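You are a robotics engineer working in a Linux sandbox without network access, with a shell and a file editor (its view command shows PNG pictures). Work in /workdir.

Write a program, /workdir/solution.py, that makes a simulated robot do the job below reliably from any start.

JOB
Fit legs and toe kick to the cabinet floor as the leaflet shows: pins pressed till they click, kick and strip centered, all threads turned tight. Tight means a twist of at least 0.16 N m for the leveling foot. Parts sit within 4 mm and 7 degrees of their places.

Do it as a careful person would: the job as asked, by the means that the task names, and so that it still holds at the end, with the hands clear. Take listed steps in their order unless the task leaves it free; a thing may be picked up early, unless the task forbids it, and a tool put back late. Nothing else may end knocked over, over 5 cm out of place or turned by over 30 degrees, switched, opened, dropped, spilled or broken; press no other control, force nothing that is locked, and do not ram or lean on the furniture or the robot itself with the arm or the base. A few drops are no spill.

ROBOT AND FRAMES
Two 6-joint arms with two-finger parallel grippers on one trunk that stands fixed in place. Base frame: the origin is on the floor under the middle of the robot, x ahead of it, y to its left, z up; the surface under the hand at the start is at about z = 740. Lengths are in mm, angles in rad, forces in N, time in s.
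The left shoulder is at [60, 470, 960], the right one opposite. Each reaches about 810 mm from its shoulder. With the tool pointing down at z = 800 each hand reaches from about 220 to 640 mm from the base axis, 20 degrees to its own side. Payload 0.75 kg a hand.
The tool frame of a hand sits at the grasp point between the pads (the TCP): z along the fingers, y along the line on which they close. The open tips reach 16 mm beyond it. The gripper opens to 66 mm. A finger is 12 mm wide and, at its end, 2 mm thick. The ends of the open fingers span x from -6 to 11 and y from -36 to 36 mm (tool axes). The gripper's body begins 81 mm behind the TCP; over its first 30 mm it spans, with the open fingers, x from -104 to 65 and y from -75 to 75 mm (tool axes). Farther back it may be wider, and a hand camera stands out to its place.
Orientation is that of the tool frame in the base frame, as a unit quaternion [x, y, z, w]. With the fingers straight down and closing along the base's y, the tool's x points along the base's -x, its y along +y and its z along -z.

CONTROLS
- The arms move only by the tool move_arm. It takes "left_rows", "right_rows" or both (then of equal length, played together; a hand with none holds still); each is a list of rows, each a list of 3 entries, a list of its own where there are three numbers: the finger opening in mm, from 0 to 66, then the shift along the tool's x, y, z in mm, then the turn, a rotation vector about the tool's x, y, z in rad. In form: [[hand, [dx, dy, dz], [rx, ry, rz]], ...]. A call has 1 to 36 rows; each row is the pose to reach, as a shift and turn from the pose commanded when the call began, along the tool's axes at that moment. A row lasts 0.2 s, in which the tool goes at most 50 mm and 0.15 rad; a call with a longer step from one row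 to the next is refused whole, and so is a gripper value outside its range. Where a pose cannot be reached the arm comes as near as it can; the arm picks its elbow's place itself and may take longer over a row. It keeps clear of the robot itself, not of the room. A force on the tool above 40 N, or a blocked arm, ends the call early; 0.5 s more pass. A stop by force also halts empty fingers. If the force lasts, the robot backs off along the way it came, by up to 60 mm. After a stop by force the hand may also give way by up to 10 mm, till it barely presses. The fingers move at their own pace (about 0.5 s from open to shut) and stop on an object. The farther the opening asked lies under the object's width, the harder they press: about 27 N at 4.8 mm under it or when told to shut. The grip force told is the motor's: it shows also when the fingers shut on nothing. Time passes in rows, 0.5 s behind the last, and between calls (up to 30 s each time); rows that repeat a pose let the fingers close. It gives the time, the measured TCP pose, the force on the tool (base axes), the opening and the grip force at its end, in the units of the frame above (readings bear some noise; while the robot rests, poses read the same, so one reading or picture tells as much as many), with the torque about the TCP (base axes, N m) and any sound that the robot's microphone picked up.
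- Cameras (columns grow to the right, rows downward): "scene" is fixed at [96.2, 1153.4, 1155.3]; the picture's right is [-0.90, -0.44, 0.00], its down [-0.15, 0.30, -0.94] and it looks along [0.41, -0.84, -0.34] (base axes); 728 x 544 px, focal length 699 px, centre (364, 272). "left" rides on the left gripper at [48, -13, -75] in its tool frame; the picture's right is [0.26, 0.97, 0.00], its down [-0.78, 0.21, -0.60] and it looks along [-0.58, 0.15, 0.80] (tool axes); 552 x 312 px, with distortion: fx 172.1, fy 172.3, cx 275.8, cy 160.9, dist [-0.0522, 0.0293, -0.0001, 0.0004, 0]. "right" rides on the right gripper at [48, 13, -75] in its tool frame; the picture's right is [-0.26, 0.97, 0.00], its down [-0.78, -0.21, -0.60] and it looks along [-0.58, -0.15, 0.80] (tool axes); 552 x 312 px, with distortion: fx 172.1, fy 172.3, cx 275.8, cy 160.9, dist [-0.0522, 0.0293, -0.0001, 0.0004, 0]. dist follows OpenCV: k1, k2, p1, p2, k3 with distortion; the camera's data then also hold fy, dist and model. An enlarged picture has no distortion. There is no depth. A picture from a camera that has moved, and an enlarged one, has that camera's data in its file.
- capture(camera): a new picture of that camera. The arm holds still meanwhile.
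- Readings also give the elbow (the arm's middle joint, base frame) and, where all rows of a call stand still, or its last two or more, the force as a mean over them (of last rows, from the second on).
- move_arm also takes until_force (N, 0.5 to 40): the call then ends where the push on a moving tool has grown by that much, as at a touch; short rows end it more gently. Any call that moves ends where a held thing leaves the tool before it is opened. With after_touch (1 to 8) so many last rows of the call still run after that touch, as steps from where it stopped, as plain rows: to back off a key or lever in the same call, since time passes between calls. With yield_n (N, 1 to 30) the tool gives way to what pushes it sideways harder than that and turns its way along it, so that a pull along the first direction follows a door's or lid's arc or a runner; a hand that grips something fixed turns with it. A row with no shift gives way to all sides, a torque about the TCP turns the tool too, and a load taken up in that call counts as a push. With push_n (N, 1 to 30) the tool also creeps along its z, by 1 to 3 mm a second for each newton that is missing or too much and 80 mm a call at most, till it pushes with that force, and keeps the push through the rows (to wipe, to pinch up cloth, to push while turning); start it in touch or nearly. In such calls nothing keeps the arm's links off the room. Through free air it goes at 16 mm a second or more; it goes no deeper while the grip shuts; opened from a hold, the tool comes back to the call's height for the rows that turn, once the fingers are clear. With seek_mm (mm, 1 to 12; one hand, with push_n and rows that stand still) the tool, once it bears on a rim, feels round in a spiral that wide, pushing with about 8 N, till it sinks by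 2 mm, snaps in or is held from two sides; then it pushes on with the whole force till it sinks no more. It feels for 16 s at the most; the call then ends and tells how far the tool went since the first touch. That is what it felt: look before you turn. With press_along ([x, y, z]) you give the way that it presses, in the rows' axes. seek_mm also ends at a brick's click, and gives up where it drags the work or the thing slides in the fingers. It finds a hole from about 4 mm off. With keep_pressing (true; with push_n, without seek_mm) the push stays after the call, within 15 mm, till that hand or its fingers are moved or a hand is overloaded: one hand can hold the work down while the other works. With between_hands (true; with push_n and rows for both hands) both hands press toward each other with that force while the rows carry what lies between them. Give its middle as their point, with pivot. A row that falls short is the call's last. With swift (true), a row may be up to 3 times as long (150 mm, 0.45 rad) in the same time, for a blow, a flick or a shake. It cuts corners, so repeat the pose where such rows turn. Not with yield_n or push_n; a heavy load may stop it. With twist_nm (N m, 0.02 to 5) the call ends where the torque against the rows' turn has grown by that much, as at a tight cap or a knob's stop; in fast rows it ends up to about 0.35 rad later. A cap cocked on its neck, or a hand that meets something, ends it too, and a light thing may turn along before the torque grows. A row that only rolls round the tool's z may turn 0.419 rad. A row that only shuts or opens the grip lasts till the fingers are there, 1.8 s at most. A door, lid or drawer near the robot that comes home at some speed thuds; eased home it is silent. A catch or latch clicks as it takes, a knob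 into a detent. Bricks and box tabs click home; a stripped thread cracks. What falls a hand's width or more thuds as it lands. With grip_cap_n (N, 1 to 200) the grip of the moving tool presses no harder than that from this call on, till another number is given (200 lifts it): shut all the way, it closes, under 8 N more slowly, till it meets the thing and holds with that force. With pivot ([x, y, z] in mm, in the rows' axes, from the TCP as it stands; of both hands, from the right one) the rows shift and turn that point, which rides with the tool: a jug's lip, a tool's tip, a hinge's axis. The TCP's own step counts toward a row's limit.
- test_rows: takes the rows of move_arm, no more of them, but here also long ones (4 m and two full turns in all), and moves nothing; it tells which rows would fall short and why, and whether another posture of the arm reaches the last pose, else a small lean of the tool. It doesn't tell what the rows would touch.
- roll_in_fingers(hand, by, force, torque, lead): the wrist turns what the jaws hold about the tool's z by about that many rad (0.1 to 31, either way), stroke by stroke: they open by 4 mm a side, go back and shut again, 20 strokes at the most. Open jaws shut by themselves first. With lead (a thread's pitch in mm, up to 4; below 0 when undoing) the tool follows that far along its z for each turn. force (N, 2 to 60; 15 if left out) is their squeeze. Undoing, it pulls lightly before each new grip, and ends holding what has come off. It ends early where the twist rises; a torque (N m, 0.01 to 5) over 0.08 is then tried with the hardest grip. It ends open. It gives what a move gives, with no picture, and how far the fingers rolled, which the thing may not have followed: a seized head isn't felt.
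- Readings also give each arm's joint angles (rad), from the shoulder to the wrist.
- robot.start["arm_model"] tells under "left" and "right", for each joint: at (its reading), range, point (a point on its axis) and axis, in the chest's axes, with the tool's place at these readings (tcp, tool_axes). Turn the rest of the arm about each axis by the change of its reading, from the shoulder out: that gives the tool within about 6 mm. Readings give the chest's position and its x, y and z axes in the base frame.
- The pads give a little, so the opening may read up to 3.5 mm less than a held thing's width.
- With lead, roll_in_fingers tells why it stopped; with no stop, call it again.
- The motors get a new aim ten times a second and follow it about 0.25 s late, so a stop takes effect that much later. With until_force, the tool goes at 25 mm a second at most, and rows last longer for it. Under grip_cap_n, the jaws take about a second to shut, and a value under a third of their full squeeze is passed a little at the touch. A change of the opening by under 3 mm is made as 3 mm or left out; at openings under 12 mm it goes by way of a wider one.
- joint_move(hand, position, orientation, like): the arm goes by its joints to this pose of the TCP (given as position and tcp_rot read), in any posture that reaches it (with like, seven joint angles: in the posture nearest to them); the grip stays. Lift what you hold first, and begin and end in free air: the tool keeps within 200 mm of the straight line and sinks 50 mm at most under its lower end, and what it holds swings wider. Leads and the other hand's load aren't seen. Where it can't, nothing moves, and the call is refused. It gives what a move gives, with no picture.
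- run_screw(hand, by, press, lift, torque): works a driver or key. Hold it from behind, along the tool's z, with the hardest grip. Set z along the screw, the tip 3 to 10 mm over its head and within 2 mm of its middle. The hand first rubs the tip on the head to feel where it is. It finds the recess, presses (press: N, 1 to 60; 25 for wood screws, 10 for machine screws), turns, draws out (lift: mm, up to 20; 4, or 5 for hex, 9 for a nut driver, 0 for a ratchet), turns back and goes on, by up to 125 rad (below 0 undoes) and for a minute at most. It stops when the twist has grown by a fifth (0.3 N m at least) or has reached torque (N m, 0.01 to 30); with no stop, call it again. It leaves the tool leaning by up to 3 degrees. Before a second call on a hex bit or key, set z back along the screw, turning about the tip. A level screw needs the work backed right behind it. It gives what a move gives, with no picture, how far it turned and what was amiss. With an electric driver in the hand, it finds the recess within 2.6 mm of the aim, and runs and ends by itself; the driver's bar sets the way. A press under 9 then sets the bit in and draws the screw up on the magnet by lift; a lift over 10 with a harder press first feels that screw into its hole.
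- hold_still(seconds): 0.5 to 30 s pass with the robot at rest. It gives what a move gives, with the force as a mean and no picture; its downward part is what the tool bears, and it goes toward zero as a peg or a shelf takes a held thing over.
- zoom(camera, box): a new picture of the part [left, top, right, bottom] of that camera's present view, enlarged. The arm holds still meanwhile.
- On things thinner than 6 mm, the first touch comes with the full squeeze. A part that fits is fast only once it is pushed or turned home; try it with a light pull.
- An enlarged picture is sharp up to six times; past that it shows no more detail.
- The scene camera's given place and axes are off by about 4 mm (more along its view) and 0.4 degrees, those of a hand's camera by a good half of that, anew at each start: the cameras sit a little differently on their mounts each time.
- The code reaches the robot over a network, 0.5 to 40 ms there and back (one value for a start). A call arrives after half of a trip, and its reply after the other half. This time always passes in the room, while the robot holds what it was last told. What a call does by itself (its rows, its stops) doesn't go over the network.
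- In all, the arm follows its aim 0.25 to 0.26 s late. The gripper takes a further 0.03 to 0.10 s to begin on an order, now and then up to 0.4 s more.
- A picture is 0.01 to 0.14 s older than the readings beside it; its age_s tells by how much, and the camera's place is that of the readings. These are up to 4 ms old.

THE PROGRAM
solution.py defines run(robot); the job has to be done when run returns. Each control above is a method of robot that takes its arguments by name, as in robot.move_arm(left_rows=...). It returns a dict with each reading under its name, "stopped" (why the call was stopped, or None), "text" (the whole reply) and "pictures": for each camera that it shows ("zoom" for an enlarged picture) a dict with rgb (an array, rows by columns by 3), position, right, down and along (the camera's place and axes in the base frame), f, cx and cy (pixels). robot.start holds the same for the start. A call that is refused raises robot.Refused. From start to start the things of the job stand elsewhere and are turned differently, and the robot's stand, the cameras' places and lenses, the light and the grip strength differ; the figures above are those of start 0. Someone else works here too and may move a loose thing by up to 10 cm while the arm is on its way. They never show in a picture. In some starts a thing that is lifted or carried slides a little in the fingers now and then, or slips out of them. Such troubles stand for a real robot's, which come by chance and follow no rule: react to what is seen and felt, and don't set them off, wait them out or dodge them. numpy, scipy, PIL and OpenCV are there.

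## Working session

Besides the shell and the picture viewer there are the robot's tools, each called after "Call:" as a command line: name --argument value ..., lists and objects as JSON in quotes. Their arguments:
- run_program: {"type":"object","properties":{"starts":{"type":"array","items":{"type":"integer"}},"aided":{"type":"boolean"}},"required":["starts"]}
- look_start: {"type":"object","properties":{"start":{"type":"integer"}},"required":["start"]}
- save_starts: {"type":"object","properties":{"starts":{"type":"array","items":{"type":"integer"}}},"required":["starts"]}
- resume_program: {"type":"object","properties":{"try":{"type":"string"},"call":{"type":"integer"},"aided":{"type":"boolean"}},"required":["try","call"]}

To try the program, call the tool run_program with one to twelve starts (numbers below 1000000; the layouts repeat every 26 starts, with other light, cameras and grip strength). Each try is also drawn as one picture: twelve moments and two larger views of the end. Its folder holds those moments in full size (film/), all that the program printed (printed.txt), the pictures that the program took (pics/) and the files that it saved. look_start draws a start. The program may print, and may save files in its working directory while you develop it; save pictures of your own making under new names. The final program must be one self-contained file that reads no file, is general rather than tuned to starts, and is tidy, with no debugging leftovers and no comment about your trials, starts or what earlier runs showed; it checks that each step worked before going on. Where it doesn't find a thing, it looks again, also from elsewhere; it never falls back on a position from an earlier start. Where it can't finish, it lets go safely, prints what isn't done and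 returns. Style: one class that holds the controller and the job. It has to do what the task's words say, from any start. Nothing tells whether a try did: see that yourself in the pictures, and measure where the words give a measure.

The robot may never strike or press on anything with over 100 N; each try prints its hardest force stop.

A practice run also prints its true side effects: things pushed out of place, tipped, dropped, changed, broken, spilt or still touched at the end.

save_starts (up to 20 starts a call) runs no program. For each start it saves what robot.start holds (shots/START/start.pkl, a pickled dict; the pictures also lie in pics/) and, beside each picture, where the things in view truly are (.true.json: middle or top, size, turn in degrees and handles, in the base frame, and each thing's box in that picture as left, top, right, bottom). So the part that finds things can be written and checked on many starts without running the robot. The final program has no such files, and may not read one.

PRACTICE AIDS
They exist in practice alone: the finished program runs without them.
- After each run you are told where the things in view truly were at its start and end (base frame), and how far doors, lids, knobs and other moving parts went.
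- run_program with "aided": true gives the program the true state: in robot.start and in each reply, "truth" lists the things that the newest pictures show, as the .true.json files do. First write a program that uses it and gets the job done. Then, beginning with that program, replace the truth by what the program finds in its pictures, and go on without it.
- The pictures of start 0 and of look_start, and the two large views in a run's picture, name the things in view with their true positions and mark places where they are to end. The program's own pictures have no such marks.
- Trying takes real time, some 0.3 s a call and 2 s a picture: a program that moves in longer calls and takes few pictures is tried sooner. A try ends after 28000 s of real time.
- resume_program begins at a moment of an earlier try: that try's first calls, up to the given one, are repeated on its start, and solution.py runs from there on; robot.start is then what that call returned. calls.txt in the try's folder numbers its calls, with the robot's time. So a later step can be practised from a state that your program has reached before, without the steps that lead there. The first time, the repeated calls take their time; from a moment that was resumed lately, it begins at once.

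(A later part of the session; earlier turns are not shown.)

```bash
cd /workdir; cat src/h_plan.py src/i_pick.py src/l_job.py
```

```text
    # ------------------------------------------------------------ planning

    def hardness(self, hand, tools, rise=45.):
        """The strain of the arm at tool poses; infinite where it can't get there from rise above."""
        high, offset = tools.copy(), self.arms[hand].error[:6]
        high[..., 2, 3] += rise
        able = True
        for T in (high, tools):
            true = inverse(hand, T)
            q = true - offset
            able = able & ((q > LOWEST_JOINTS + .02) & (q < HIGHEST_JOINTS - .02)).all(-1) & (true[..., 2] > LOWEST_JOINTS[2])
        return np.where(able, strain(q, tools), np.inf)

    def crowding(self, tool, opening, skip):
        """The price of little room for the hand at a pose."""
        points = apply(tool, hand_points(2 * int(opening / 2)))
        near = np.linalg.norm(points - apply(tool, FINGER_TIP), axis=1) < opening / 2 + 25
        tips, body = self.clearance(points[near], skip), self.clearance(points[~near], skip)
        return over(5, tips, 4) + over(12, body, 4) if tips > 0 and body > 3 else np.inf

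    def room(self, points, skip):
        """How far points on the table or the panel lie from the known things."""
        return np.min([distance(SHAPES[t.kind], apply(inv(t.T), points + EZ * z)) for t in self.things
                       if not any(t is other for other in skip) for z in (3, 14)], 0)

    def rests(self, thing, goal):
        """Poses, grouped by looks, in which a part can be set down at free places; on its side too if it has fallen over."""
        kind, s = thing.kind, SHAPES[thing.kind]
        if kind in BARS:
            return [twins(kind, T) for T in (self.panel.T @ LANES[kind], *self.bar_places(thing), *self.trestles(thing))]
        spots, panel = SPOTS.copy(), SHAPES['panel']
        inside = (abs(apply(inv(self.panel.T), spots)[:, :2]) < panel.high[:2] - s.radius).all(1)
        edge = distance(panel, apply(inv(self.panel.T), spots + 9 * EZ))
        spots[inside, 2] = PANEL_TOP
        room = np.minimum(self.room(spots, [thing, self.panel]), np.where(inside, np.inf, edge + 10))
        need = norm((s.high - s.low)[:2]) / 2 + 26
        spots, room = spots[room > need], np.minimum(room[room > need], need + 40)
        reach = [np.linalg.norm(spots - shoulder(hand), axis=1) for hand in SIDE]
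        chosen, groups = [], []
        for far, count in ((np.maximum(*reach), 8), (np.linalg.norm(spots - middle_of(thing), axis=1) / 2, 4),
                           (np.linalg.norm(spots - goal[:3, 3], axis=1) / 2, 4)):
            chosen += list(np.argsort(far - room)[:count])
        for k, down in enumerate(DOWNS[kind]):
            if k == 0 or (kind != 'pin' and thing.T[2, 2] < .5 and abs(down[2]) < .5):
                folds = (FOLDS.get(kind, 1) or 24) if down[2] == -1 else 1
                groups += [[resting(kind, down, spot, 2 * PI * (step / 24 + n / folds), spot[2]) for n in range(folds)]
                           for spot in spots[np.unique(chosen)] for step in range(24 // folds)]
        return groups

    def bar_places(self, bar):
        """Poses in which a bar stands free on the table, near a shoulder or near where it is."""
        poses = np.array([frame(spot, turn(EZ * k * PI / 8)) for spot in SPOTS[::2] for k in range(8)])
        points = poses[:, None, :3, 3] + poses[:, None, :3, 0] * np.linspace(-190, 190, 13)[:, None]
        inside = ((points > SPOTS.min(0) - 25) & (points < SPOTS.max(0) + 50)).all((1, 2))
        room = self.room(points[inside].reshape(-1, 3), [bar]).reshape(-1, 13).min(1)
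        poses, room = poses[inside][room > 30], np.minimum(room[room > 30], 80)
        ranks = [np.argsort(np.linalg.norm(poses[:, :3, 3] - p, axis=1) / 6 - room)[:12] for p in (*map(shoulder, SIDE), bar.T[:3, 3])]
        return poses[np.unique(ranks)]

    def trestles(self, bar):
        """Poses of a strip that has rolled over on top of two feet, where a level hand can turn it back."""
        if bar.kind != 'strip' or bar.T[2, 2] > .7 or ('foot', 3) not in self.fitted:
            return []
        tops = apply(self.panel.T, CORNERS @ np.eye(2, 3))
        downs = DOWNS['strip'][:1 + int(bar.T[2, 2] < -.7)]
        return [resting('strip', down, (a + b) / 2, np.arctan2(*(b - a)[1::-1]), FOOT_TOP) for down in downs
                for i, j in ((0, 1), (2, 3), (0, 2), (1, 3)) for a, b in ((tops[i], tops[j]), (tops[j], tops[i]))]

    def plan(self, thing, goals, rise, relay=True, onward=None):
        """The first carry on the easiest way of a part to one of the goals, or None.

        Where one carry can't do it, the part is set down on the way and taken anew, maybe by the other hand.
        onward is the motion that follows at the goal, for which the hand needs room as well.
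        """
        kind = thing.kind
        sources = [(T, lean * DEG, twist * DEG) for T in twins(kind, thing.T)
                   for lean in LEANS.get(kind, [0]) for twist in TWISTS.get(kind, [0])]
        places = [[T for T, _, _ in sources], goals] + (self.rests(thing, goals[0]) if relay else [])
        poses, first = np.concatenate(places), np.cumsum([0] + [len(place) for place in places])
        choices = [(hand, hold) for hand in SIDE for hold in holds(kind)]
        backs = np.array([inv(hold.T) for hold in holds(kind)])
        tools = poses[:, None] @ backs
        level = (kind in BARS) | (abs(tools[..., 2, 1]) < np.where(np.arange(len(poses)) < first[1], .6, .2)[:, None])
        aloft = (kind == 'strip') & (poses[:, 2, 3] > PANEL_TOP + 100) & (np.arange(len(poses)) >= first[2])
        tools[:first[1]] = np.array([swung(kind, *source) for source in sources]) @ backs
        cost = np.full((len(poses), 2, len(backs)), np.inf)
        p, h = np.nonzero(level & (tools[..., 2, 2] < np.where(aloft, .1, -.45)[:, None]))
        for k, hand in enumerate(SIDE):
            cost[p, k, h] = self.hardness(hand, tools[p, h], np.where(p < first[1], 40, rise))
        cost = cost.reshape(len(poses), -1)
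        cost[:first[1]] += [[over(abs(lean), 0, .12) + over(abs(twist), 0, .2) + bool(lean or twist)] for _, lean, twist in sources]
        cost[first[1]:first[2]] = 1.5 * cost[first[1]:first[2]] + [hold.price for _, hold in choices]
        cost[first[2]:] += [1 if hold.price == SPARE else hold.price for _, hold in choices]

        def opening(p, n, hold):
            misfit = abs(np.array(sources[p][1:])).sum() if n == 0 and kind != 'strip' else 0
            return min(66., hold.width + (8 if n == 1 else 14) + 28 * misfit)

        least, checked = np.minimum.reduceat(cost, first[:-1]), set()
        while True:
            total, stops = cheapest_stops(least, 3.)
            stances = [(first[n] + cost[first[n]:first[n + 1], h].argmin(), n, h) for n, h in stops]
            if checked.issuperset(stances):
                break
            for p, n, h in set(stances) - checked:
                tool, room = tools[p, h % len(backs)], opening(p, n, choices[h][1])
                fouls = n == 0 and play(kind, inv(tool) @ poses[p], room) < 0
                cost[p, h] += np.inf if fouls else self.crowding(tool, room, [thing])
                if n == 1 and onward is not None:
                    cost[p, h] += 2 * self.crowding(onward @ tool, room, [thing])
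                least[n, h] = cost[first[n]:first[n + 1], h].min()
            checked.update(stances)
        if not stances:
            return None
        (p, _, h), (end, _, _) = stances[:2]
        hand, hold = choices[h]
        return Record(cost=total, thing=thing, hand=hand, hold=hold, source=poses[p], opening=opening(p, 0, hold),
                      stance=inv(poses[p]) @ tools[p, h % len(backs)], goal=poses[end], way=end - first[1],
                      last=len(stances) == 2)

    def easiest(self, tools, opening, skip=()):
        """The hand and the pose, out of some tool poses, that are the easiest."""
        best = np.inf, None, None
        for hand in SIDE:
            cost = self.hardness(hand, np.array(tools))
            for k in np.argsort(cost):
                if cost[k] < best[0]:
                    best = min(best, (cost[k] + self.crowding(tools[k], opening, skip), hand, tools[k]), key=lambda b: b[0])
        if best[1] is None:
            raise Trouble('no hand reaches the place')
        return best[1:]

    # ------------------------------------------------------------ fine motion

    def glide(self, hand, path, pace=.3, load=0., **options):
        """Follow a joint path with the aim led by what sag and friction hold back, and by load at its end."""
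        lead = self.lead(hand, path[-1], np.clip((path[-1] - path[0]) / (.5 * PLAY), -1, 1))
        return self.follow(hand, [*(q + lead for q in path), path[-1] + lead + load], pace, **options)

    def slide_to(self, hand, goal, pace=.3, load=0., start=None):
        """Move the tool straight to a pose."""
        path = self.line(hand, self.tool(hand) if start is None else start, goal)
        if path is None:
            raise Trouble('the %s hand cannot reach its aim' % hand)
        first = self.arms[hand].q if start is None else self.joints_for(hand, start, .1)
        if not self.glide(hand, [first, *path], pace, load):
            raise Trouble('the %s hand met something' % hand)
        return path[-1] - self.arms[hand].q

    def trace(self, hand, poses, pace, load=0., **options):
        """Go through close-set tool poses under a steady load; tells whether nothing stopped the hand."""
        path = [self.joints_for(hand, T, .1) for T in poses]
        if any(q is None for q in path):
            raise Trouble('the %s hand cannot reach its aim' % hand)
        lead = [self.lead(hand, q, np.clip((q - p) / PLAY, -1, 1)) for p, q in zip(path, path[1:])]
        return self.follow(hand, [q + ahead + load for q, ahead in zip(path, lead[:1] + lead)], pace, **options)

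    def way_up(self, hand, T, height):
        """Joint path from T straight up or, where the arm is too short for that, back along the fingers."""
        paths = [self.line(hand, T, moved(T, way * height / way[2])) for way in (EZ, T[:3, 2]) if abs(way[2]) > .4]
        return max(filter(None, paths), key=lambda path: min(path[-1][2], .4), default=None) or self.raised(hand, T, T[2, 3] + height)

    def lower(self, hand, goal, lift=15., pace=.4):
        """Come down on a pose from lift above it, every joint moving, so that friction acts the same each time."""
        arm = self.arms[hand]
        q, up = self.joints_for(hand, goal, .08), self.way_up(hand, goal, lift)
        if q is None or up is None:
            raise Trouble('the %s hand cannot reach its aim' % hand)
        way = np.where(abs(q - up[-1]) < 2.5 * PLAY, 2.5 * PLAY * np.where(q - up[-1] < -.004, -1, 1), q - up[-1])
        back, lead = self.lead(hand, q, np.sign(q - way - arm.q)), self.lead(hand, q, np.sign(way))
        if not self.follow(hand, [arm.q + back, q - way + back, q - way + lead, q + lead], pace):
            raise Trouble('the %s hand met something' % hand)
        return q - arm.q

    def learn(self, hand, short, share=1.):
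        arm = self.arms[hand]
        arm.trim = np.clip(arm.trim + share * short, -.07, .07)

    def load(self, hand, force, point):
        """How far the joints' aims must lie ahead to press with force at a world point."""
        _, axes, pivots = chain(hand, self.arms[hand].q)
        return np.cross(axes, (point - pivots) / 1000) @ force / STIFFNESS

    def settle(self, hand, goal, point=FINGER_TIP, sideways=1., vertical=1.5, tries=4):
        """Bring a point of the tool to where it belongs at goal, learning what the soft joints leave undone."""
        arm = self.arms[hand]
        free = max(arm.force[2], 4)
        for attempt in range(tries):
            short = self.lower(hand, goal) if attempt or self.tool(hand)[2, 3] < goal[2, 3] + 12 else self.slide_to(hand, goal, .4)
            miss = apply(goal, point) - apply(self.tool(hand), point)
            if arm.force[2] > free + 8 and miss[2] < 0:
                break
            self.learn(hand, short, .8 if attempt < 2 else .5)
            if norm(miss[:2]) < sideways and abs(miss[2]) < vertical:
                break
        return miss

    def hover(self, hand, goal):
        """Travel to above a pose and come down on it."""
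        above = moved(goal, EZ * 15)
        self.travel(hand, above if self.joints_for(hand, above, .06) is not None else goal)
        self.learn(hand, self.lower(hand, goal, pace=.5))

    def rise(self, hand, height, pace=.5):
        arm, level = self.arms[hand], self.tool(hand)[2, 3] + height
        for _ in range(2):
            path = self.way_up(hand, self.tool(hand), max(level - self.tool(hand)[2, 3], 1))
            if path and self.glide(hand, [arm.q, *path], pace):
                return
            if arm.held and not self.grips(hand):
                raise Trouble('the %s has left the fingers' % arm.held.thing.kind)
        raise Trouble('the %s hand cannot rise' % hand)

    def withdraw(self, hand):
        """Rise till the hand is in free air, where its fingers could also shut."""
        for _ in range(4):
            if min(self.clearance(apply(self.tool(hand), self.bulk(hand, opening))) for opening in (None, 0)) < 8:
                self.rise(hand, 30, .4)

    # ------------------------------------------------------------ picking

    def nearby(self, place, skip=()):
        """Screens of the things around a place."""
        skip = (*skip, *(arm.held.thing for arm in self.arms.values() if arm.held))
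        return screens_of([t for t in self.things if not any(t is other for other in skip)
                           and distance(SHAPES[t.kind], apply(inv(t.T), [place]))[0] < 110])

    def sight(self, hand, thing, *poses, strayed=False):
        """Look closely at a resting thing that should be at one of some poses; a strayed one may lie less neatly."""
        s, T, tip = SHAPES[thing.kind], poses[0], apply(self.tool(hand), FINGER_TIP)
        points = apply(T, part_points(thing.kind))
        view = self.look(hand, points[np.linalg.norm(points - tip, axis=1) < 260], 14)
        lever, screens = T[:3, :3] @ s.middle, self.nearby(T[:3, 3], [thing])
        prior = spread([5, 5, 1.5], [.7, .7, 5], lever=lever)
        found = max([fit(s, pose, prior, [view], screens, view.f / 35) for pose in poses], key=lambda found: found.score)
        if strayed and thing.kind == 'strip':
            return side_up(found, view, screens)
        if strayed and found.score < .6:
            aslant = fit(s, T, spread([5, 5, 2.5], 8, lever=lever), [view], screens, view.f / 30)
            return aslant if aslant.score > .6 else found
        return found

    def measure_held(self, hand, view=None):
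        """Measure how the part lies in the fingers, searching wider where it seems to have slid."""
        arm, held = self.arms[hand], self.arms[hand].held
        s, points = SHAPES[held.thing.kind], apply(held.T, part_points(held.thing.kind))
        if not self.grips(hand):
            raise Trouble('the %s has left the fingers' % held.thing.kind)

        def measure(view, T):
            own = Record(**{**vars(view), 'T': arm.mount, 'screens': [(fingers(view.width, .7), frame())]})
            return fit(s, T, spread([2, .5, 2], [.8, 3, .8], lever=held.hold.pinch - T[:3, 3]), [own], (), view.f / 60)

        near = apply(self.tool(hand), points[np.linalg.norm(points, axis=1) < 130])
        found = measure(view or self.look(hand, near, 8), held.T)
        if found.score < max(.55, .8 * held.score):
            view, pinch = self.look(hand, near, 25), frame(held.hold.pinch)
            down = -self.tool(hand)[2, :3] * [1, 0, 1]
            found = max((measure(view, pinch @ frame(down * fall + x * EX, turn(EY * a * DEG)) @ inv(pinch) @ held.T)
                         for fall in range(0, 60 if held.thing.kind == 'kick' else 30, 5)
                         for x, a in ((0, 0), (-5, 0), (5, 0), (0, -10), (0, 10))),
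                        key=lambda found: found.score)
        if found.score < (.35 if held.thing.kind == 'leg' else .42):
            raise Trouble('the %s does not lie in the fingers as it should' % held.thing.kind)
        held.T, held.score = found.T, found.score

    def sight_held(self, hand, view=None):
        """Measure how the part lies in the fingers and make sure that it is still held well."""
        held = self.arms[hand].held
        self.measure_held(hand, view)
        if (apply(inv(held.T), held.hold.pinch) - held.hold.point)[2] > 11:
            raise Trouble('the %s has slid in the fingers' % held.thing.kind)

    def pick(self, move):
        """Take a part with the planned hold; tells whether it was where it was thought to be."""
        hand, hold, thing = move.hand, move.hold, move.thing
        arm, tool = self.arms[hand], move.source @ move.stance
        self.park(OTHER[hand])
        arm.opening = min(66., move.opening + 12)
        top = apply(move.source, part_points(thing.kind))[:, 2].max()
        self.hover(hand, moved(tool, EZ * max(top + 18 - apply(tool, FINGER_TIP)[2], 35)))
        found = self.sight(hand, thing, move.source, strayed=thing.kind in self.strayed)
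        if not credible(thing.kind, found):
            self.doubt(thing)
            return False
        thing.T = found.T
        if found.T[2, :3] @ move.source[2, :3] < .7:
            return False
        arm.opening = move.opening
        self.settle(hand, found.T @ move.stance, hold.pinch, 1.5, 2., 3)
        grip = inv(self.tool(hand)) @ found.T @ move.stance @ hold.T
        grip[1, 3] -= apply(grip, hold.point)[1]
        arm.held = Record(thing=thing, hold=hold, T=grip, score=0., source=found.T)
        for _ in range(3):
            self.set_fingers(hand, 0, grip_cap_n=200)
            if self.grips(hand):
                self.rise(hand, 30, .35)
                self.sight_held(hand)
                return True
            self.set_fingers(hand, move.opening)
        arm.held = None
        self.doubt(thing)
        self.rise(hand, max(top + 18 - apply(tool, FINGER_TIP)[2], 35))
        return False

    # ------------------------------------------------------------ the job

    def bring(self, kind, place, rise, onward=None):
        """Get a part of a kind into a hand with a hold that suits a place in the panel's frame; returns that hand."""
        for _ in range(7):
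            choice = self.loose(kind)
            choice, goals = [self.busy] if self.busy else choice, twins(kind, self.panel.T @ place)
            moves = [self.plan(thing, goals, rise, False, onward) for thing in choice]
            if min(move.cost if move else np.inf for move in moves) > (11 if kind == 'pin' else 3):
                moves = [self.plan(thing, goals, rise, True, onward) for thing in choice]
            if not any(moves):
                self.make_room(choice[0])
                continue
            move = min(filter(None, moves), key=lambda move: move.cost)
            self.busy = move.thing
            if self.pick(move):
                if move.last:
                    self.arms[move.hand].held.T = self.arms[move.hand].held.T @ inv(goals[move.way]) @ goals[0]
                    return move.hand
                self.put_down(move.hand, move.goal)
            if self.clock > self.deadline:
                break
        raise Trouble('the %s could not be taken' % kind)

    def make_room(self, thing):
        """Stand the loose kick on a free place if it is near a part that no hand can take; or else look at the part anew."""
        def apart(T):
            return distance(SHAPES['kick'], apply(inv(T), [middle_of(thing)]))[0] > 150

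        for kick in self.things:
            if kick.kind == 'kick' and kick is not thing and not kick.fitted and not apart(kick.T):
                goals = [twin for T in filter(apart, self.bar_places(kick)) for twin in twins('kick', T)]
                move = goals and self.plan(kick, goals, 60, False)
                if move:
                    return self.pick(move) and self.put_down(move.hand, move.goal)
        self.doubt(thing)
        raise Trouble('no hand can bring a %s to its place' % thing.kind)

    def stage_strip(self):
        """Lay the strip ready on the panel if the fitted kick would keep the hand from taking it."""
        strip, lane, things = self.loose('strip')[0], self.panel.T @ LANES['strip'], self.things
        self.things = [thing for thing in things if thing.kind != 'kick'] + [
            Record(kind='kick', T=self.panel.T @ FITS['kick'].seats[0] @ frame(R=turn(-EX * a))) for a in (0, .11)]
        goals = twins('strip', self.panel.T @ FITS['strip'].seats[0] @ hooked('strip', 1, 1, FITS['strip'].entry))
        move = self.plan(strip, goals, 35, False)
        self.things, self.busy = things, strip
        staging = self.plan(strip, twins('strip', lane), 130, move is None)
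        if staging and (move is None or move.cost > staging.cost + 4):
            self.put_down(self.bring('strip', LANES['strip'], 130), lane)
        self.busy = None

    def insert(self, kind, slot):
        """Put a part of a kind into its place; returns its seat as measured."""
        way, place = FITS[kind], FITS[kind].seats[slot]
        base = self.fitted.get((way.base, slot), self.panel)
        if kind == 'strip':
            place = inv(self.panel.T) @ self.fitted['kick', 0].T @ inv(FITS['kick'].seats[0]) @ place
            place[0, 3] = 0
        if kind in BARS:
            start = place @ hooked(kind, 1, 1, way.entry)
            hand = self.bring(kind, start, 35, self.panel.T @ place @ inv(self.panel.T @ start) if kind == 'kick' else None)
            seat = self.hook(hand, base, place, way)
        else:
            hand = self.bring(kind, place, way.entry + 30)
            self.busy.clicks = self.clicks
            seat = self.enter(hand, base, place, way)
            if kind == 'pin' and self.clicks == self.busy.clicks:
                home = moved(self.tool(hand), -EZ * (self.carried(hand) - seat)[2, 3])
                self.push(hand, home, apply(seat, 7 * EZ), (13, 19))
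        self.release(hand, 14 if kind == 'foot' else 10)
        self.busy.T = self.panel.T @ place @ frame(EZ * THREAD_TRAVEL * (kind == 'foot'))
        if kind in ('socket', 'leg', 'clip'):
            self.confirm(hand, self.busy, seat)
        self.withdraw(hand)
        return seat

    def finish(self, kind, seat):
        """Click, tighten or centre the part that was just put in; tells whether it was there."""
        if kind == 'pin':
            return self.clicks > self.busy.clicks or self.press(self.busy, seat)
        if kind == 'foot':
            return self.tighten(self.busy, seat)
        return kind not in BARS or self.centre(self.busy)

    def complete(self, kind, slot):
        """Fit one part, starting over where something goes wrong."""
        self.busy, seat, last = None, None, Trouble('a %s does not stay in its place' % kind)
        self.deadline = self.clock + PATIENCE
        for attempt in range(8):
            try:
                if attempt:
                    self.recover()
                if kind == 'kick' and not (self.busy and self.busy.kind == kind):
                    self.stage_strip()
                if seat is None:
                    seat = self.insert(kind, slot)
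                if self.finish(kind, seat):
                    self.fitted[kind, slot], self.busy.fitted = self.busy, True
                    if kind not in BARS:
                        self.busy.T = self.panel.T @ FITS[kind].seats[slot]
                    return
                seat = None
            except self.mishaps as trouble:
                last = trouble
            if self.clock > self.deadline:
                break
        raise last

    def recover(self):
        """Get both hands empty and into free air."""
        for hand, arm in self.arms.items():
            held = arm.held
            if held and arm.width < 3:
                arm.held = None
                held.thing.T = self.tool(hand) @ held.T
                self.forget(held.thing)
            elif not held and arm.opening == 0 and arm.width > 3:
                self.set_fingers(hand, arm.width + 12)
            self.withdraw(hand)
            if arm.held:
                self.lay_aside(hand)

    def work(self):
        """Do the leaflet's steps in their order."""
        steps = [(kind, slot) for kind, way in FITS.items() for slot in range(len(way.seats))]
        try:
            try:
                self.survey()
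            except self.mishaps:
                self.recover()
                self.survey()
            while steps:
                self.complete(*steps[0])
                steps.pop(0)
        except self.mishaps as trouble:
            print('Stopped because %s. Not done: %s.' % (trouble, ', '.join('%s %d' % (k, n + 1) for k, n in steps)))
        for hand in SIDE:
            try:
                self.recover()
                self.park(hand)
            except self.mishaps as trouble:
                print('The %s hand stays where it is: %s.' % (hand, trouble))
```

```bash
cd /workdir; cat src/j_place.py src/k_screw.py src/z_run.py
```

```text
    # ------------------------------------------------------------ placing

    def carried(self, hand):
        """Where the held part is."""
        return self.tool(hand) @ self.arms[hand].held.T

    def lookout(self, hand, target, above, focus):
        """A tool pose near above from which the target shows well around focus, past the held part."""
        arm, s = self.arms[hand], SHAPES[target.kind]
        points, others, best = self.bulk(hand), self.nearby(focus, [target]), (-1, None)
        need = 12 if arm.held.thing.kind in BARS else 6
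        for up, out, count in ((0, 0, 1), (5, 25, 6), (10, 50, 8), (45, 50, 8), (60, 50, 8)):
            for angle in np.arange(count) * 2 * PI / count:
                T = moved(above, [out * np.cos(angle), out * np.sin(angle), up])
                if self.joints_for(hand, moved(T, EZ * 15)) is None or any(
                        self.clearance(apply(T, points) + EZ * z) < need for z in (0, 15, 30, 45)):
                    continue
                view = Record(T=T @ arm.mount, f=arm.lens.f * 3, centre=arm.lens.centre * 3, size=arm.lens.size * 3,
                              screens=[(fingers(int(arm.width), 1.5), T), (SHAPES[arm.held.thing.kind], T @ arm.held.T)])
                P, _, weight = visible_edges(view, s, target.T, others)
                worth = weight @ np.exp(-(np.linalg.norm(P - focus, axis=1) / 45) ** 2) * (1 - out / 250 - up / 200)
                best = max(best, (worth, T), key=lambda pair: pair[0])
        return above if best[1] is None else best[1]

    def sight_target(self, hand, target, focus):
        """Measure the held part and the thing that it goes to in one picture; None where that isn't seen."""
        held = self.arms[hand].held
        radius = 150 if held.thing.kind in BARS else 50
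        own = apply(self.carried(hand), part_points(held.thing.kind))
        own = own[np.linalg.norm(own - self.tool(hand)[:3, 3], axis=1) < 110]
        theirs = apply(target.T, part_points(target.kind))
        view = self.look(hand, np.vstack([own, focus, theirs[np.linalg.norm(theirs - focus, axis=1) < radius]]), 6)
        self.sight_held(hand, view)
        screens = [(SHAPES[held.thing.kind], self.carried(hand)), *self.nearby(focus, [target])]
        lean = 1. if target.kind in ('leg', 'clip', 'kick') else .25
        prior = spread([2.5, 2.5, .7], [lean, lean, 1.2], lever=focus - target.T[:3, 3])
        found = max((fit(SHAPES[target.kind], target.T, prior, [view], screens, view.f / k) for k in (45, 110)),
                    key=lambda found: found.score)
        return found.T if found.score > .45 else None

    def aim(self, hand, target, place, above, focus):
        """Find the target from near above, a pose of the held part; all are given in the panel's frame.

        Returns where the panel is, going by the target, whose own place on it is place.
        """
        for _ in range(3):
            spot = apply(self.panel.T, focus)
            self.hover(hand, self.lookout(hand, target, self.panel.T @ above @ inv(self.arms[hand].held.T), spot))
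            T = self.sight_target(hand, target, spot)
            if T is not None:
                return T @ inv(place)
            self.follow_panel(hand)
        raise Trouble('the %s was not seen where it should be' % target.kind)

    def sight_across(self, hand, target, T, nose):
        """Correct how the held part lies to the target, which is at T, by the fixed camera's side view."""
        arm = self.arms[hand]
        held, now = arm.held, self.carried(hand)
        own, theirs, point = SHAPES[held.thing.kind], SHAPES[target.kind], apply(now, nose)
        points = np.vstack([apply(now, part_points(held.thing.kind)), apply(T, part_points(target.kind))])
        view = self.look_across(points[np.linalg.norm(points - point, axis=1) < 110], 12)
        others = screens_of(t for t in self.things if t is not target and t is not held.thing)
        found = fit(theirs, T, spread(3, .2, lever=point - T[:3, 3]), [view], others + [(own, now)], 12)
        if found.score < .55 or found.seen < 40:
            return
        view.T = T @ inv(found.T) @ view.T
        ray = aligning(EZ, point - apply(self.tool(hand), arm.mount[:3, 3]))
        prior = spread([.6, .6, 1.6], .35, ray, point - now[:3, 3])
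        found = fit(own, now, prior, [view], others + [(theirs, T)], 7)
        if found.score > .55 and norm(apply(found.T, nose) - point) < 3.3:
            held.T = inv(self.tool(hand)) @ found.T

    def peck(self, hand, seat, entry, nose, aside):
        """Try once to dip the held part's nose into its opening, which it meets entry above its seat."""
        back = inv(self.arms[hand].held.T)
        touch, dip = (moved(seat, aside + seat[:3, 2] * (entry - depth)) @ back for depth in (2, 6))
        self.lower(hand, touch, 17, .3)
        miss = apply(touch @ inv(back), nose) - apply(self.carried(hand), nose)
        self.slide_to(hand, dip, .2, start=touch)
        height = (apply(self.carried(hand), nose) - apply(seat, nose)) @ seat[:3, 2]
        if height < entry - 3:
            return True
        self.rise(hand, 8, .3)
        self.learn(hand, inverse(hand, moved(touch, miss * [1, 1, 0])) - inverse(hand, touch), .5)
        return False

    def enter(self, hand, target, place, way):
        """Bring the held part into its opening and down to place, in the panel's frame; returns that seat."""
        held, nose, entry = self.arms[hand].held, EZ * way.nose, way.entry
        level = THREAD_TRAVEL * (held.thing.kind == 'foot')
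        base = inv(self.panel.T) @ target.T
        for attempt in range(4):
            panel = self.aim(hand, target, base, moved(place, EZ * (entry + 20)), apply(place, nose + EZ * entry))
            seat = panel @ place
            self.travel(hand, moved(seat, EZ * (entry + 20)) @ inv(held.T))
            self.settle(hand, moved(seat, EZ * (entry + 5)) @ inv(held.T), apply(held.T, nose), .9, 2.5, 2)
            if attempt % 2 == 0:
                self.sight_across(hand, target, panel @ base, nose)
            for k in range(4):
                aside = turn(EZ * (attempt + k * 2 * PI / 3)) @ EX * (.6 * (attempt + 1) if k else 0)
                if self.peck(hand, seat, entry, nose, aside):
                    started = entry < 20 or self.sink(hand, seat, entry - 13, 2) < 4
                    if started and level + self.sink(hand, seat, level, way.force) < way.slack:
                        return seat
                    self.rise(hand, entry + 5 - (inv(seat) @ self.carried(hand))[2, 3], .3)
        raise Trouble('the %s did not go in' % held.thing.kind)

    def hook(self, hand, target, place, way):
        """Hook the held bar into what takes it and press it down to place, in the panel's frame; returns that seat."""
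        held, entry = self.arms[hand].held, way.entry
        kind, base = held.thing.kind, inv(self.panel.T) @ target.T
        for attempt in range(4):
            seat = self.aim(hand, target, base, moved(place, EZ * (entry + 25)), place[:3, 3]) @ place
            wide = (1, 1.5, .6, 1.2)[attempt]

            def tool_at(lean, aside, height):
                return seat @ hooked(kind, lean, aside, height) @ inv(held.T)

            def height():
                return apply(inv(seat) @ self.carried(hand), BARS[kind].edge)[2]

            if kind == 'kick':
                self.travel(hand, moved(tool_at(1, wide, entry + 30), 12 * seat[:3, 1]))
            self.hover(hand, tool_at(1, wide, entry + 20))
            self.settle(hand, tool_at(1, wide, entry + 7), apply(held.T, BARS[kind].edge), 1., 2.5, 2)
            down = self.load(hand, -3 * EZ, seat[:3, 3] + entry * EZ)
            self.slide_to(hand, tool_at(1, wide, entry - 3), .15, down)
            touch = height()
            across = self.load(hand, -2 * np.sign(BARS[kind].aside) * seat[:3, 1], seat[:3, 3] + entry * EZ)
            if (self.trace(hand, [tool_at(1, aside, entry - 3) for aside in (wide, 0, -.5)], .08, down + across)
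                    and self.trace(hand, [tool_at(k / 4, -.5, entry - 8 + 1.25 * k) for k in range(4, -1, -1)], .2, down + across)
                    and touch - height() > 3.5):
                self.shift(hand, seat, max(height() - 3, 3))
                self.sink(hand, seat, 0, way.force)
                if touch - height() > entry - 7:
                    return seat
            self.rise(hand, entry + 15 - height(), .3)
        raise Trouble('the %s did not go in' % kind)

    def sink(self, hand, seat, level, force):
        """Take the held part down to a level above its seat and press on it; returns how far it stays above that."""
        held, up = self.arms[hand].held, seat[:3, 2]
        now = self.carried(hand)
        self.slide_to(hand, moved(now, up * (level - (now - seat)[:3, 3] @ up)) @ inv(held.T), .25,
                      self.load(hand, -force * up, apply(self.tool(hand), held.hold.pinch)))
        return (self.carried(hand) - seat)[:3, 3] @ up - level

    def relax(self, hand):
        """Stop pressing, without moving."""
        arm = self.arms[hand]
        self.follow(hand, [arm.q + self.lead(hand, arm.q)], .4)

    def release(self, hand, slack=10.):
        arm = self.arms[hand]
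        self.relax(hand)
        thing = arm.held.thing
        thing.T = self.carried(hand)
        self.set_fingers(hand, max(arm.width, arm.held.hold.width) + slack)
        arm.held, tool = None, self.tool(hand)
        if abs(tool[2, 1]) > .6:
            self.slide_to(hand, tool @ frame(-35 * EZ))
        top = apply(thing.T, part_points(thing.kind))[:, 2].max()
        self.rise(hand, max(30, top + 14 - apply(self.tool(hand), FINGER_TIP)[2]))

    def put_down(self, hand, goal):
        """Set the held part down on a free place."""
        held = self.arms[hand].held
        if held.thing.kind == 'kick':
            self.travel(hand, moved(goal, EZ * 50) @ inv(held.T))
            self.measure_held(hand)
        self.hover(hand, moved(goal, EZ * 14) @ inv(held.T))
        self.slide_to(hand, goal @ inv(held.T), .2, self.load(hand, -4 * EZ, goal[:3, 3]))
        self.release(hand, 14)
        held.thing.T = moved(goal, (held.thing.T - goal)[:3, 3] * [1, 1, 0])

    def lay_aside(self, hand):
        """Set the held part down on a free place that is easy to get to, or else on what lies under it."""
        arm, thing, now = self.arms[hand], self.arms[hand].held.thing, self.carried(hand)
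        rests = [T for group in self.rests(thing, now) for T in group]
        rests += [arm.held.source] * bool(arm.held.source[2, 2] < .9)
        poses = np.array([twin for T in rests for twin in (twins(thing.kind, T) if thing.kind == 'pin' else [T])])
        tools = poses @ inv(arm.held.T)
        cost = self.hardness(hand, tools) + np.linalg.norm(tools - self.tool(hand), axis=(1, 2)) / 150 + 20 * abs(tools[:, 2, 1])
        for k in np.argsort(cost)[:60]:
            if cost[k] + self.crowding(tools[k], arm.width + 14, [thing]) < np.inf:
                if self.route(hand, moved(tools[k], EZ * 29)):
                    return self.put_down(hand, poses[k])
        self.send(hand, [moved(arm.command, -EZ * 10 * k) for k in range(1, 30)], until_force=10)
        self.release(hand)

    # ------------------------------------------------------------ checking and finishing

    def confirm(self, hand, thing, seat):
        """Check by sight that a part stands at its seat, looking from the side if need be."""
        for yaw, limit in ((None, 3.5), (-1., 3.5), (0., 5.)):
            if yaw is not None:
                self.overlook(hand, apply(seat, SHAPES[thing.kind].middle), 210, yaw * SIDE[hand])
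            found = self.sight(hand, thing, seat)
            if found.score > .5 and min(norm(gap(found.T, T)[:3]) for T in (seat, thing.T)) < limit:
                return
        raise Trouble('the %s is not at its place' % thing.kind)

    def push(self, hand, tool, point, forces):
        """Press down at a tool pose, harder and harder, till the pin at a point clicks; tells whether it bore the hand."""
        clicks = self.clicks
        for force in forces:
            path = [self.arms[hand].q, self.joints_for(hand, tool, .1)]
            whole = self.glide(hand, path, .2, self.load(hand, -force * EZ, point))
            borne = self.tool(hand)[2, 3] > tool[2, 3] - 8
            if not (whole and borne) or self.clicks > clicks:
                break
        return borne

    def press(self, pin, seat):
        """Press on a pin's head with the shut fingers till it is home; tells whether the pin was in its hole."""
        top, clicks = apply(seat, 14 * EZ), self.clicks
        hand, tool = self.easiest([frame(top, pointing(yaw, roll=roll)) @ frame(-FINGER_TIP)
                                   for yaw in np.arange(12) * PI / 6 for roll in (0, .2, .4)], 0, [pin])
        self.free_view(hand)
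        for attempt in range(3):
            self.hover(hand, moved(tool, EZ * 30))
            found = self.sight(hand, pin, moved(seat, 4 * EZ), seat)
            off, seen = apply(found.T, 14 * EZ) - top, found.score > .5
            self.settle(hand, moved(tool, off * [seen, seen, 0] + EZ * 11), tries=2)
            borne = self.push(hand, moved(tool, off * [seen, seen, 0]), top, (13, 19, 25, 31)[attempt:])
            self.rise(hand, 30)
            if self.clicks > clicks or (attempt and borne and seen and norm(off) < 3):
                return True
            if not (borne or seen):
                self.forget(pin)
                return False
        raise Trouble('a pin did not click')

    def sight_bar(self, bar):
        """Measure where a seated bar lies on the panel; tells whether it was seen there."""
        s, place, seen = SHAPES[bar.kind], inv(self.panel.T) @ bar.T, False
        others = screens_of(t for t in self.fitted.values() if t is not bar)
        leans = [frame([0, y, 0], turn(-EX * a * DEG)) for y, a in (((0, 0), (1, 3), (2, 6), (0, -3)) if bar.kind == 'kick'
                                                                    else ((0, 0), (3, 1), (6, 2), (-3, -1)))]
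        for end, yaw in ((-1, 0.), (1, 0.), (-1, -.6), (1, -.6)):
            aim = apply(self.panel.T, [165 * end, 70, 80])
            hand = 'left' if aim[1] > 0 else 'right'
            self.free_view(hand)
            view = self.overlook(hand, aim, 260, yaw * SIDE[hand])
            if view is None:
                continue
            panel = fit(SHAPES['panel'], self.panel.T, spread([4, 4, 1], .4), [view],
                        others + [(s, bar.T @ lean) for lean in leans], 8)
            prior = spread([.3, 1.5, 1], [2.5, .15, .3], panel.T[:3, :3])
            found = max((fit(s, panel.T @ place @ lean, prior, [view], others, 4) for lean in leans), key=lambda f: f.score)
            if min(panel.score, found.score) > .5:
                length, seen = end_of(view, bar.kind, found.T, end), True
                if length:
                    bar.T = self.panel.T @ inv(panel.T) @ found.T @ frame([end * (length - s.high[0]), 0, 0])
                    break
        return seen

    def centre(self, bar):
        """Bring a seated bar to the middle, and the strip also over its place; tells whether it was in its seat."""
        seat = self.panel.T @ FITS[bar.kind].seats[0]
        for attempt in range(6):
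            if not self.sight_bar(bar):
                return False
            along, out, up, lean, _, _ = gap(inv(seat) @ bar.T, frame())
            aligned = abs(out) < 2.7 + .2 * attempt and up < 2.5 and abs(lean) < 5 * DEG
            if abs(along) < 1.3 + .3 * attempt and (bar.kind == 'kick' or aligned or attempt > 4):
                return True
            move = self.plan(bar, twins(bar.kind, seat), 20, False)
            if move is None:
                break
            hand, hold, arm = move.hand, move.hold, self.arms[move.hand]
            tool = move.source @ move.stance
            self.park(OTHER[hand])
            arm.opening = hold.width + 18
            self.hover(hand, moved(tool, EZ * 45))
            self.settle(hand, tool, hold.pinch, 1., 1.5, 3)
            arm.held = Record(thing=bar, hold=hold, T=inv(self.tool(hand)) @ bar.T, score=0., source=bar.T)
            self.set_fingers(hand, 0, grip_cap_n=200)
            self.shift(hand, seat, 3)
            level = self.sink(hand, seat, 0, 3)
            if bar.kind == 'strip':
                self.rock(hand, seat @ frame(EZ * (level + 1.5)), 7 + attempt / 2)
            self.release(hand)
            bar.T = seat
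        raise Trouble('the %s could not be centred' % bar.kind)

    def rock(self, hand, seat, degrees):
        """Tip the kick inward by the held strip and ease it back.

        That levers the legs' ends outward in their sockets' play, so that the kick's weight no longer makes them lean.
        """
        back, pivot = inv(self.arms[hand].held.T), frame([0, -25, -71])
        poses = [seat @ pivot @ frame(R=turn(EX * a * DEG)) @ inv(pivot) @ back for a in np.linspace(0, degrees, 5)]
        self.trace(hand, [self.tool(hand), *poses[1:]], .1, self.load(hand, -1.5 * seat[:3, 1], seat[:3, 3]))
        self.trace(hand, poses[::-1], .05)

    def shift(self, hand, seat, level):
        """Bring the held bar to the middle of its seat, at a level above it."""
        goal = seat @ frame(EZ * level)
        for _ in range(3):
            short = self.slide_to(hand, goal @ inv(self.arms[hand].held.T), .15)
            if abs((goal - self.carried(hand))[:3, 3] @ seat[:3, 0]) < .6:
                break
            self.learn(hand, short, .7)

    # ------------------------------------------------------------ screwing

    def stroke_for(self, foot):
        """The hand and the tool poses, in the foot's frame, of the best clockwise stroke around a foot."""
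        best = -np.inf, None, None
        for hold in holds('foot'):
            lean = angle_between(hold.T[2, :3], -EZ)
            if lean < .65 and hold.price < SPARE:
                tools = np.array([frame(R=turn(-EZ * a * DEG)) @ inv(hold.T) for a in range(0, 720, 10)])
                for hand in SIDE:
                    world = frame(foot.T[:3, 3]) @ tools
                    extra = self.hardness(hand, world, 25) - over(lean, 0, .5)
                    smooth = abs(np.diff(inverse(hand, world), axis=0)).max(1) < .5
                    spans = ''.join('x' if ok else ' ' for ok in (extra[1:] < 4) & (extra[:-1] < 4) & smooth)
                    span = max(spans.split() or [''], key=len)
                    worth = min(len(span), 16) - 8 * lean
                    if len(span) > 3 and worth > best[0]:
                        best = worth, hand, tools[spans.index(span):][:len(span) + 1]
        if best[1] is None:
            raise Trouble('no hand can turn the foot')
        return best[1:]

    def twist(self, hand):
        """The torque with which the hand turns clockwise about the vertical."""
        axis = self.tool(hand)[:3, 2]
        return self.arms[hand].torque @ axis / axis[2]

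    def straddle(self, hand, foot, stance):
        """Bring the open fingers around a foot; tells whether it was seen on its leg."""
        self.arms[hand].opening = 62.
        self.hover(hand, frame(foot.T[:3, 3] + 35 * EZ) @ stance)
        found = self.sight(hand, foot, foot.T)
        if credible('foot', found):
            foot.T[:2, 3] = found.T[:2, 3]
            self.settle(hand, frame(foot.T[:3, 3]) @ stance)
        return credible('foot', found)

    def clutch(self, hand):
        """Take the foot with a grip that slips before the thread can suffer."""
        self.set_fingers(hand, 0, grip_cap_n=CLUTCH)
        if not 39 < self.arms[hand].width < 49:
            raise Trouble('the fingers missed the foot')

    def spin(self, hand, foot, stroke, start, floor):
        """Turn a foot stroke by stroke till it resists; the open hand begins and ends at the pose numbered start."""
        at, turns, free = start, 0., True
        while free and turns < 3.5:
            poses = frame(foot.T[:3, 3]) @ stroke
            if at and not self.trace(hand, poses[at::-1], 3.3, swift=True):
                raise Trouble('the %s hand met something' % hand)
            self.clutch(hand)
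            for part in np.array_split(np.arange(1, len(poses)), np.ceil((len(poses) - 1) / 14)):
                free = self.trace(hand, poses[part[0] - 1:part[-1] + 1], 3., swift=True, twist_nm=TIGHT)
                free &= self.twist(hand) < .6 * TIGHT
                turns += len(part) / 36
                foot.T[2, 3] = max(foot.T[2, 3] - .85 * THREAD_PITCH * len(part) / 36, floor)
                if not free:
                    break
            self.set_fingers(hand, 62)
            at = int(np.argmin([norm(gap(T, self.tool(hand))[3:]) for T in poses]))
        if at != start:
            self.trace(hand, poses[np.linspace(at, start, abs(at - start) + 1).round().astype(int)], 2., swift=True)

    def wring(self, hand, foot):
        """Turn a foot on by a few degrees at a time; tells whether it resists as a tight one does."""
        self.clutch(hand)
        start = moved(self.tool(hand), -foot.T[:3, 3])
        for degrees in (3, 7, 11, 15, 20, 25, 30, 35, 40):
            self.slide_to(hand, frame(foot.T[:3, 3], turn(-EZ * degrees * DEG)) @ start)
            twist = self.twist(hand)
            if twist > 1.4 * TIGHT:
                break
        self.set_fingers(hand, 62)
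        return twist > TIGHT

    def tighten(self, foot, seat):
        """Screw a foot down and make sure that it is tight; tells whether the foot was on its leg."""
        hand, stroke = self.stroke_for(foot)
        stroke, start = frame(-EZ) @ stroke @ frame(5 * EZ), max(len(stroke) // 2 - 2, 0)
        self.park(OTHER[hand])
        for _ in range(4):
            if not self.straddle(hand, foot, stroke[start]):
                return False
            self.spin(hand, foot, stroke, start, seat[2, 3])
            self.rise(hand, 35)
            if not self.straddle(hand, foot, stroke[start]):
                return False
            tight = self.wring(hand, foot)
            self.rise(hand, 35)
            if tight:
                return True
        raise Trouble('a foot did not get tight')


def run(robot):
    CabinetBase(robot).work()
```

```bash
cd /workdir; cat src/f_arm.py; cat runs/043_start25/printed.txt | tail -60; ls runs/043_start25
```

```text
SWEEPS = {
    'left': [(560, 130), (680, 200), (760, 400), (730, 620), (650, 400), (610, 640), (530, 400), (490, 640),
             (410, 400), (380, 640), (300, 400), (290, 620)],
    'right': [(560, 20), (680, -90), (670, -320), (550, -110), (550, -340), (430, -90), (430, -340), (310, -90), (310, -320)],
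}


CLUTCH, TIGHT = 19., .3
PATIENCE = 700.
Trouble = RuntimeError


class CabinetBase:
    """Controls both arms and does the job."""

    def __init__(self, robot):
        self.robot = robot
        self.mishaps = (Trouble, ValueError, LookupError, ArithmeticError, cv2.error, robot.Refused)
        self.arms = {hand: Record(error=np.zeros(18), opening=66., held=None, white=None, trim=np.zeros(6),
                                  synced=False)
                     for hand in SIDE}
        self.things = [Record(kind='platform', T=frame(), fitted=False)]
        self.panel = None
        self.fitted = {}
        self.sightings = []
        self.vacant = []
        self.lost = []
        self.strayed = set()
        self.clicks = self.clock = self.deadline = 0
        self.busy = None
        self.scene = lens_of(robot.start['pictures']['scene'])
        self.note(robot.start)
        for hand, arm in self.arms.items():
            arm.lens = lens_of(robot.start['pictures'][hand])
            arm.given_mount = inv(arm.read) @ arm.lens.given
            arm.mount = arm.finger_mount = arm.given_mount
            arm.command = arm.read

    # ------------------------------------------------------------ readings

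    def note(self, reply):
        self.clock = reply.get('clock', self.clock)
        self.clicks += any(word in reply.get('text', '').partition('heard')[2] for word in ('snap', 'click'))
        for hand, arm in self.arms.items():
            if hand + '_position' in reply:
                q = np.delete(reply[hand + '_joint angles'], 2)
                arm.read = frame(reply[hand + '_position'], forward(hand, q)[:3, :3])
                arm.q = inverse(hand, arm.read)
                arm.width = reply[hand + '_opening']
                arm.force = np.array(reply.get(hand + '_mean force', reply[hand + '_force']))
                arm.torque = np.array(reply[hand + '_wrist_torque'])
        return reply

    def pose_at(self, hand, q):
        """Where the tool truly is at read joint angles q."""
        return forward(hand, q + joint_error(hand, q, self.arms[hand].error))

    def tool(self, hand):
        return self.pose_at(hand, self.arms[hand].q)

    def joints_for(self, hand, T, slack=0.):
        """Joint readings that put the tool truly at T, or None where the arm can't."""
        true = inverse(hand, T)
        if ((true < LOWEST_JOINTS - .12) | (true > HIGHEST_JOINTS + .12)).any():
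            return None
        error = self.arms[hand].error
        q = true - joint_error(hand, true - error[:6], error)
        inside = (q > LOWEST_JOINTS - slack).all() and (q < HIGHEST_JOINTS + slack).all()
        return q if inside and true[2] > LOWEST_JOINTS[2] - slack else None

    # ------------------------------------------------------------ free space

    def clearance(self, points, skip=()):
        """How far points stay from the table and the known things, up to 40 mm."""
        least = min(40., points[:, 2].min() - TABLE)
        low, high = points.min(0) - least, points.max(0) + least
        carried = [arm.held.thing for arm in self.arms.values() if arm.held]
        for thing in self.things:
            s = SHAPES[thing.kind]
            middle = apply(thing.T, s.middle)
            reach = abs(thing.T[:3, :3]) @ (s.high - s.middle)
            if (middle + reach < low).any() or (middle - reach > high).any():
                continue
            near = points[(abs(points - middle) < reach + max(least, 0)).all(1)]
            if len(near) and not any(thing is other for other in (*skip, *carried)):
                least = min(least, distance(s, apply(inv(thing.T), near)).min())
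        return least

    def bulk(self, hand, opening=None, held=True):
        """Points of the hand and what it holds, in the tool frame."""
        arm = self.arms[hand]
        points = hand_points(2 * int(np.ceil((max(arm.opening, arm.width) if opening is None else opening) / 2)))
        if held and arm.held:
            points = np.vstack([points, apply(arm.held.T, part_points(arm.held.thing.kind))])
        return points

    def line(self, hand, A, B, step=25.):
        """Joint path on which the tool goes straight from A to B, or None."""
        way = gap(B, A)
        count = int(max(1, np.ceil(norm(way[:3]) / step), np.ceil(norm(way[3:]) / .12)))
        path = [self.joints_for(hand, nudged(A, way * k / count), .06) for k in range(1, count + 1)]
        return None if any(q is None for q in path) else path

    def raised(self, hand, T, height):
        """Joint path from T up to a height, drawing in where the arm is too short for that."""
        if height <= T[2, 3]:
            return []
        inward = unit((shoulder(hand) - T[:3, 3] + T[:3, 2] * HAND) * [1, 1, 0])
        paths = [self.line(hand, T, moved(T, EZ * (height - T[2, 3]) + inward * pull)) for pull in (0, 15, 30, 60, 100, -40)]
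        return max((path for path in paths if path), key=lambda path: min(path[-1][2], .6), default=None)

    def route(self, hand, goal):
        """The lowest joint path to a tool pose that keeps clear of everything, or None."""
        start, q_start, q_goal = self.tool(hand), self.arms[hand].q, self.joints_for(hand, goal, .06)
        if q_goal is None:
            return None
        points = self.bulk(hand)
        ends = [(T[:3, 3], self.clearance(apply(T, points)) - 1.5) for T in (start, goal)]
        held = self.arms[hand].held
        low = (max if held and held.thing.kind == 'kick' else min)(start[2, 3], goal[2, 3])
        for share, height in product((1, .4), low + np.array([0, 25, 50, 80, 110, 150, 190, 240, 300])):
            up, down = self.raised(hand, start, height), self.raised(hand, goal, height)
            if up is None or down is None:
                continue
            a, b = [q_start, *up][-1], [q_goal, *down][-1]
            way = gap(forward(hand, b), forward(hand, a))
            count = int(max(1, norm(way[:3]) / 22, abs(b - a).sum() / .22))
            path = [*up, *(a + (b - a) * k / count for k in range(1, count + 1)), *[q_goal, *down][-2::-1]]
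            for q in path:
                T = self.pose_at(hand, q)
                need = share * min(16, *(max(free, 0) + .05 * norm(T[:3, 3] - p) for p, free in ends))
                if self.clearance(apply(T, points)) < need:
                    break
            else:
                return path
        return None

    # ------------------------------------------------------------ motion

    def send(self, hand, poses, **options):
        """Command poses (as the motors read them), one a row; tells whether the call ran through."""
        arm = self.arms[hand]
        steps = [inv(arm.command) @ T for T in poses]
        rows = [[float(arm.opening), s[:3, 3].tolist(), rotvec(s).tolist()] for s in steps]
        reply = self.note(self.robot.move_arm(**{hand + '_rows': rows}, **options))
        whole = not reply['stopped'] and 'out of reach' not in reply['text']
        arm.command = poses[-1] if whole else forward(hand, arm.q + self.lead(hand, arm.q))
        arm.synced &= whole
        arm.reply = reply
        return whole

    def lead(self, hand, q, direction=0.):
        """How far the joints' aims must lie ahead of q, against sag and against friction in a direction."""
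        weight = weight_on(hand, q)
        return self.arms[hand].trim + SAG * weight + (PLAY + PLAY_UNDER_WEIGHT * abs(weight)) * direction

    def resync(self, hand):
        """Make the commanded pose, which no reading tells, a known one. The hand has to be in free air."""
        arm = self.arms[hand]
        goal = forward(hand, arm.q + self.lead(hand, arm.q))
        self.note(self.robot.joint_move(hand=hand, position=goal[:3, 3].tolist(), like=np.insert(arm.q, 2, 0).tolist(),
                                        orientation=Rotation.from_matrix(goal[:3, :3]).as_quat().tolist()))
        arm.command, arm.synced = goal, True

    def follow(self, hand, path, pace=1., **options):
        """Run along a joint path, starting and ending gently."""
        arm = self.arms[hand]
        knots = np.array([inverse(hand, arm.command), *path])
        poses = [forward(hand, q) for q in knots]
        ways = np.array([gap(b, a) for a, b in zip(poses, poses[1:])])
        cost = np.maximum(np.linalg.norm(ways[:, :3], axis=1) / 44, np.linalg.norm(ways[:, 3:], axis=1) / .12)
        steps = abs(np.diff(knots, axis=0)).max(1) / np.interp(np.minimum(knots[1:, 2], knots[:-1, 2]), [.4, .9], [.06, .2])
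        cost = np.r_[0, np.cumsum(np.maximum(cost, steps) + 1e-6)] / pace
        speeds = np.ones(int(np.ceil(cost[-1] + .9)))
        speeds[[0, -1]] = .55
        marks = np.cumsum(speeds) / speeds.sum() * cost[-1]
        rows = [forward(hand, [np.interp(m, cost, j) for j in knots.T]) for m in marks]
        while rows:
            turned = [norm(rotvec(inv(arm.command) @ T)) for T in rows[:36]]
            count = next((k for k, a in enumerate(turned) if a > 2.7), len(turned))
            if not self.send(hand, rows[:count], **options):
                return False
            rows = rows[count:]
        return True

    def travel(self, hand, goal):
        """Go to a pose through free air. Joint friction can read as a touch, so a stop is followed by a slower try."""
        arm = self.arms[hand]
        for pace in (.6 if arm.held else 1., .3):
            if not arm.synced:
                self.resync(hand)
            path = self.route(hand, goal)
            for _ in range(2):
                if path is None and self.tool(hand)[2, 3] < TABLE + 200:
                    self.rise(hand, 35, .4)
                    path = self.route(hand, goal)
            if path is None:
                raise Trouble('no free way for the %s hand' % hand)
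            arm.trim *= max(.3, 1 - norm(path[-1] - arm.q))
            if self.follow(hand, [q + self.lead(hand, q) for q in path], pace):
                return
            if arm.held and not self.grips(hand):
                break
        raise Trouble('the %s hand was stopped on its way' % hand)

    def grips(self, hand):
        """Whether the opening still is that of the part that was taken."""
        arm = self.arms[hand]
        return -5 < arm.width - arm.held.hold.width < 2.5

    def set_fingers(self, hand, opening, **options):
        arm = self.arms[hand]
        arm.opening = float(np.clip(opening, 0, 66))
        self.send(hand, [arm.command], **options)

    def park(self, hand):
        goal = frame([300, 520 * SIDE[hand], 1010], pointing(0))
        if norm(self.tool(hand)[:3, 3] - goal[:3, 3]) > 30:
            self.travel(hand, goal)

Stopped because no hand can bring a kick to its place. Not done: kick 1, strip 1.
calls.txt
clip0.state
clip1.state
film
film.png
foot0.state
foot1.state
foot2.state
foot3.state
leg0.state
leg1.state
leg2.state
leg3.state
log.txt
moves.pkl
ov
pics
pin0.state
pin1.state
pin2.state
pin3.state
printed.txt
replies.txt
socket0.state
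socket1.state
socket2.state
socket3.state
solution.py
survey.state
sweep0163.state
sweep0163.views
sweep0296.state
sweep0296.views
sweep0306.state
sweep0306.views
sweep0911.state
sweep0911.views
sweep0915.state
sweep0915.views
sweep0919.state
sweep0919.views
sweep0923.state
sweep0923.views
sweep0927.state
sweep0927.views
sweep0931.state
sweep0931.views
sweep0935.state
sweep0935.views
```

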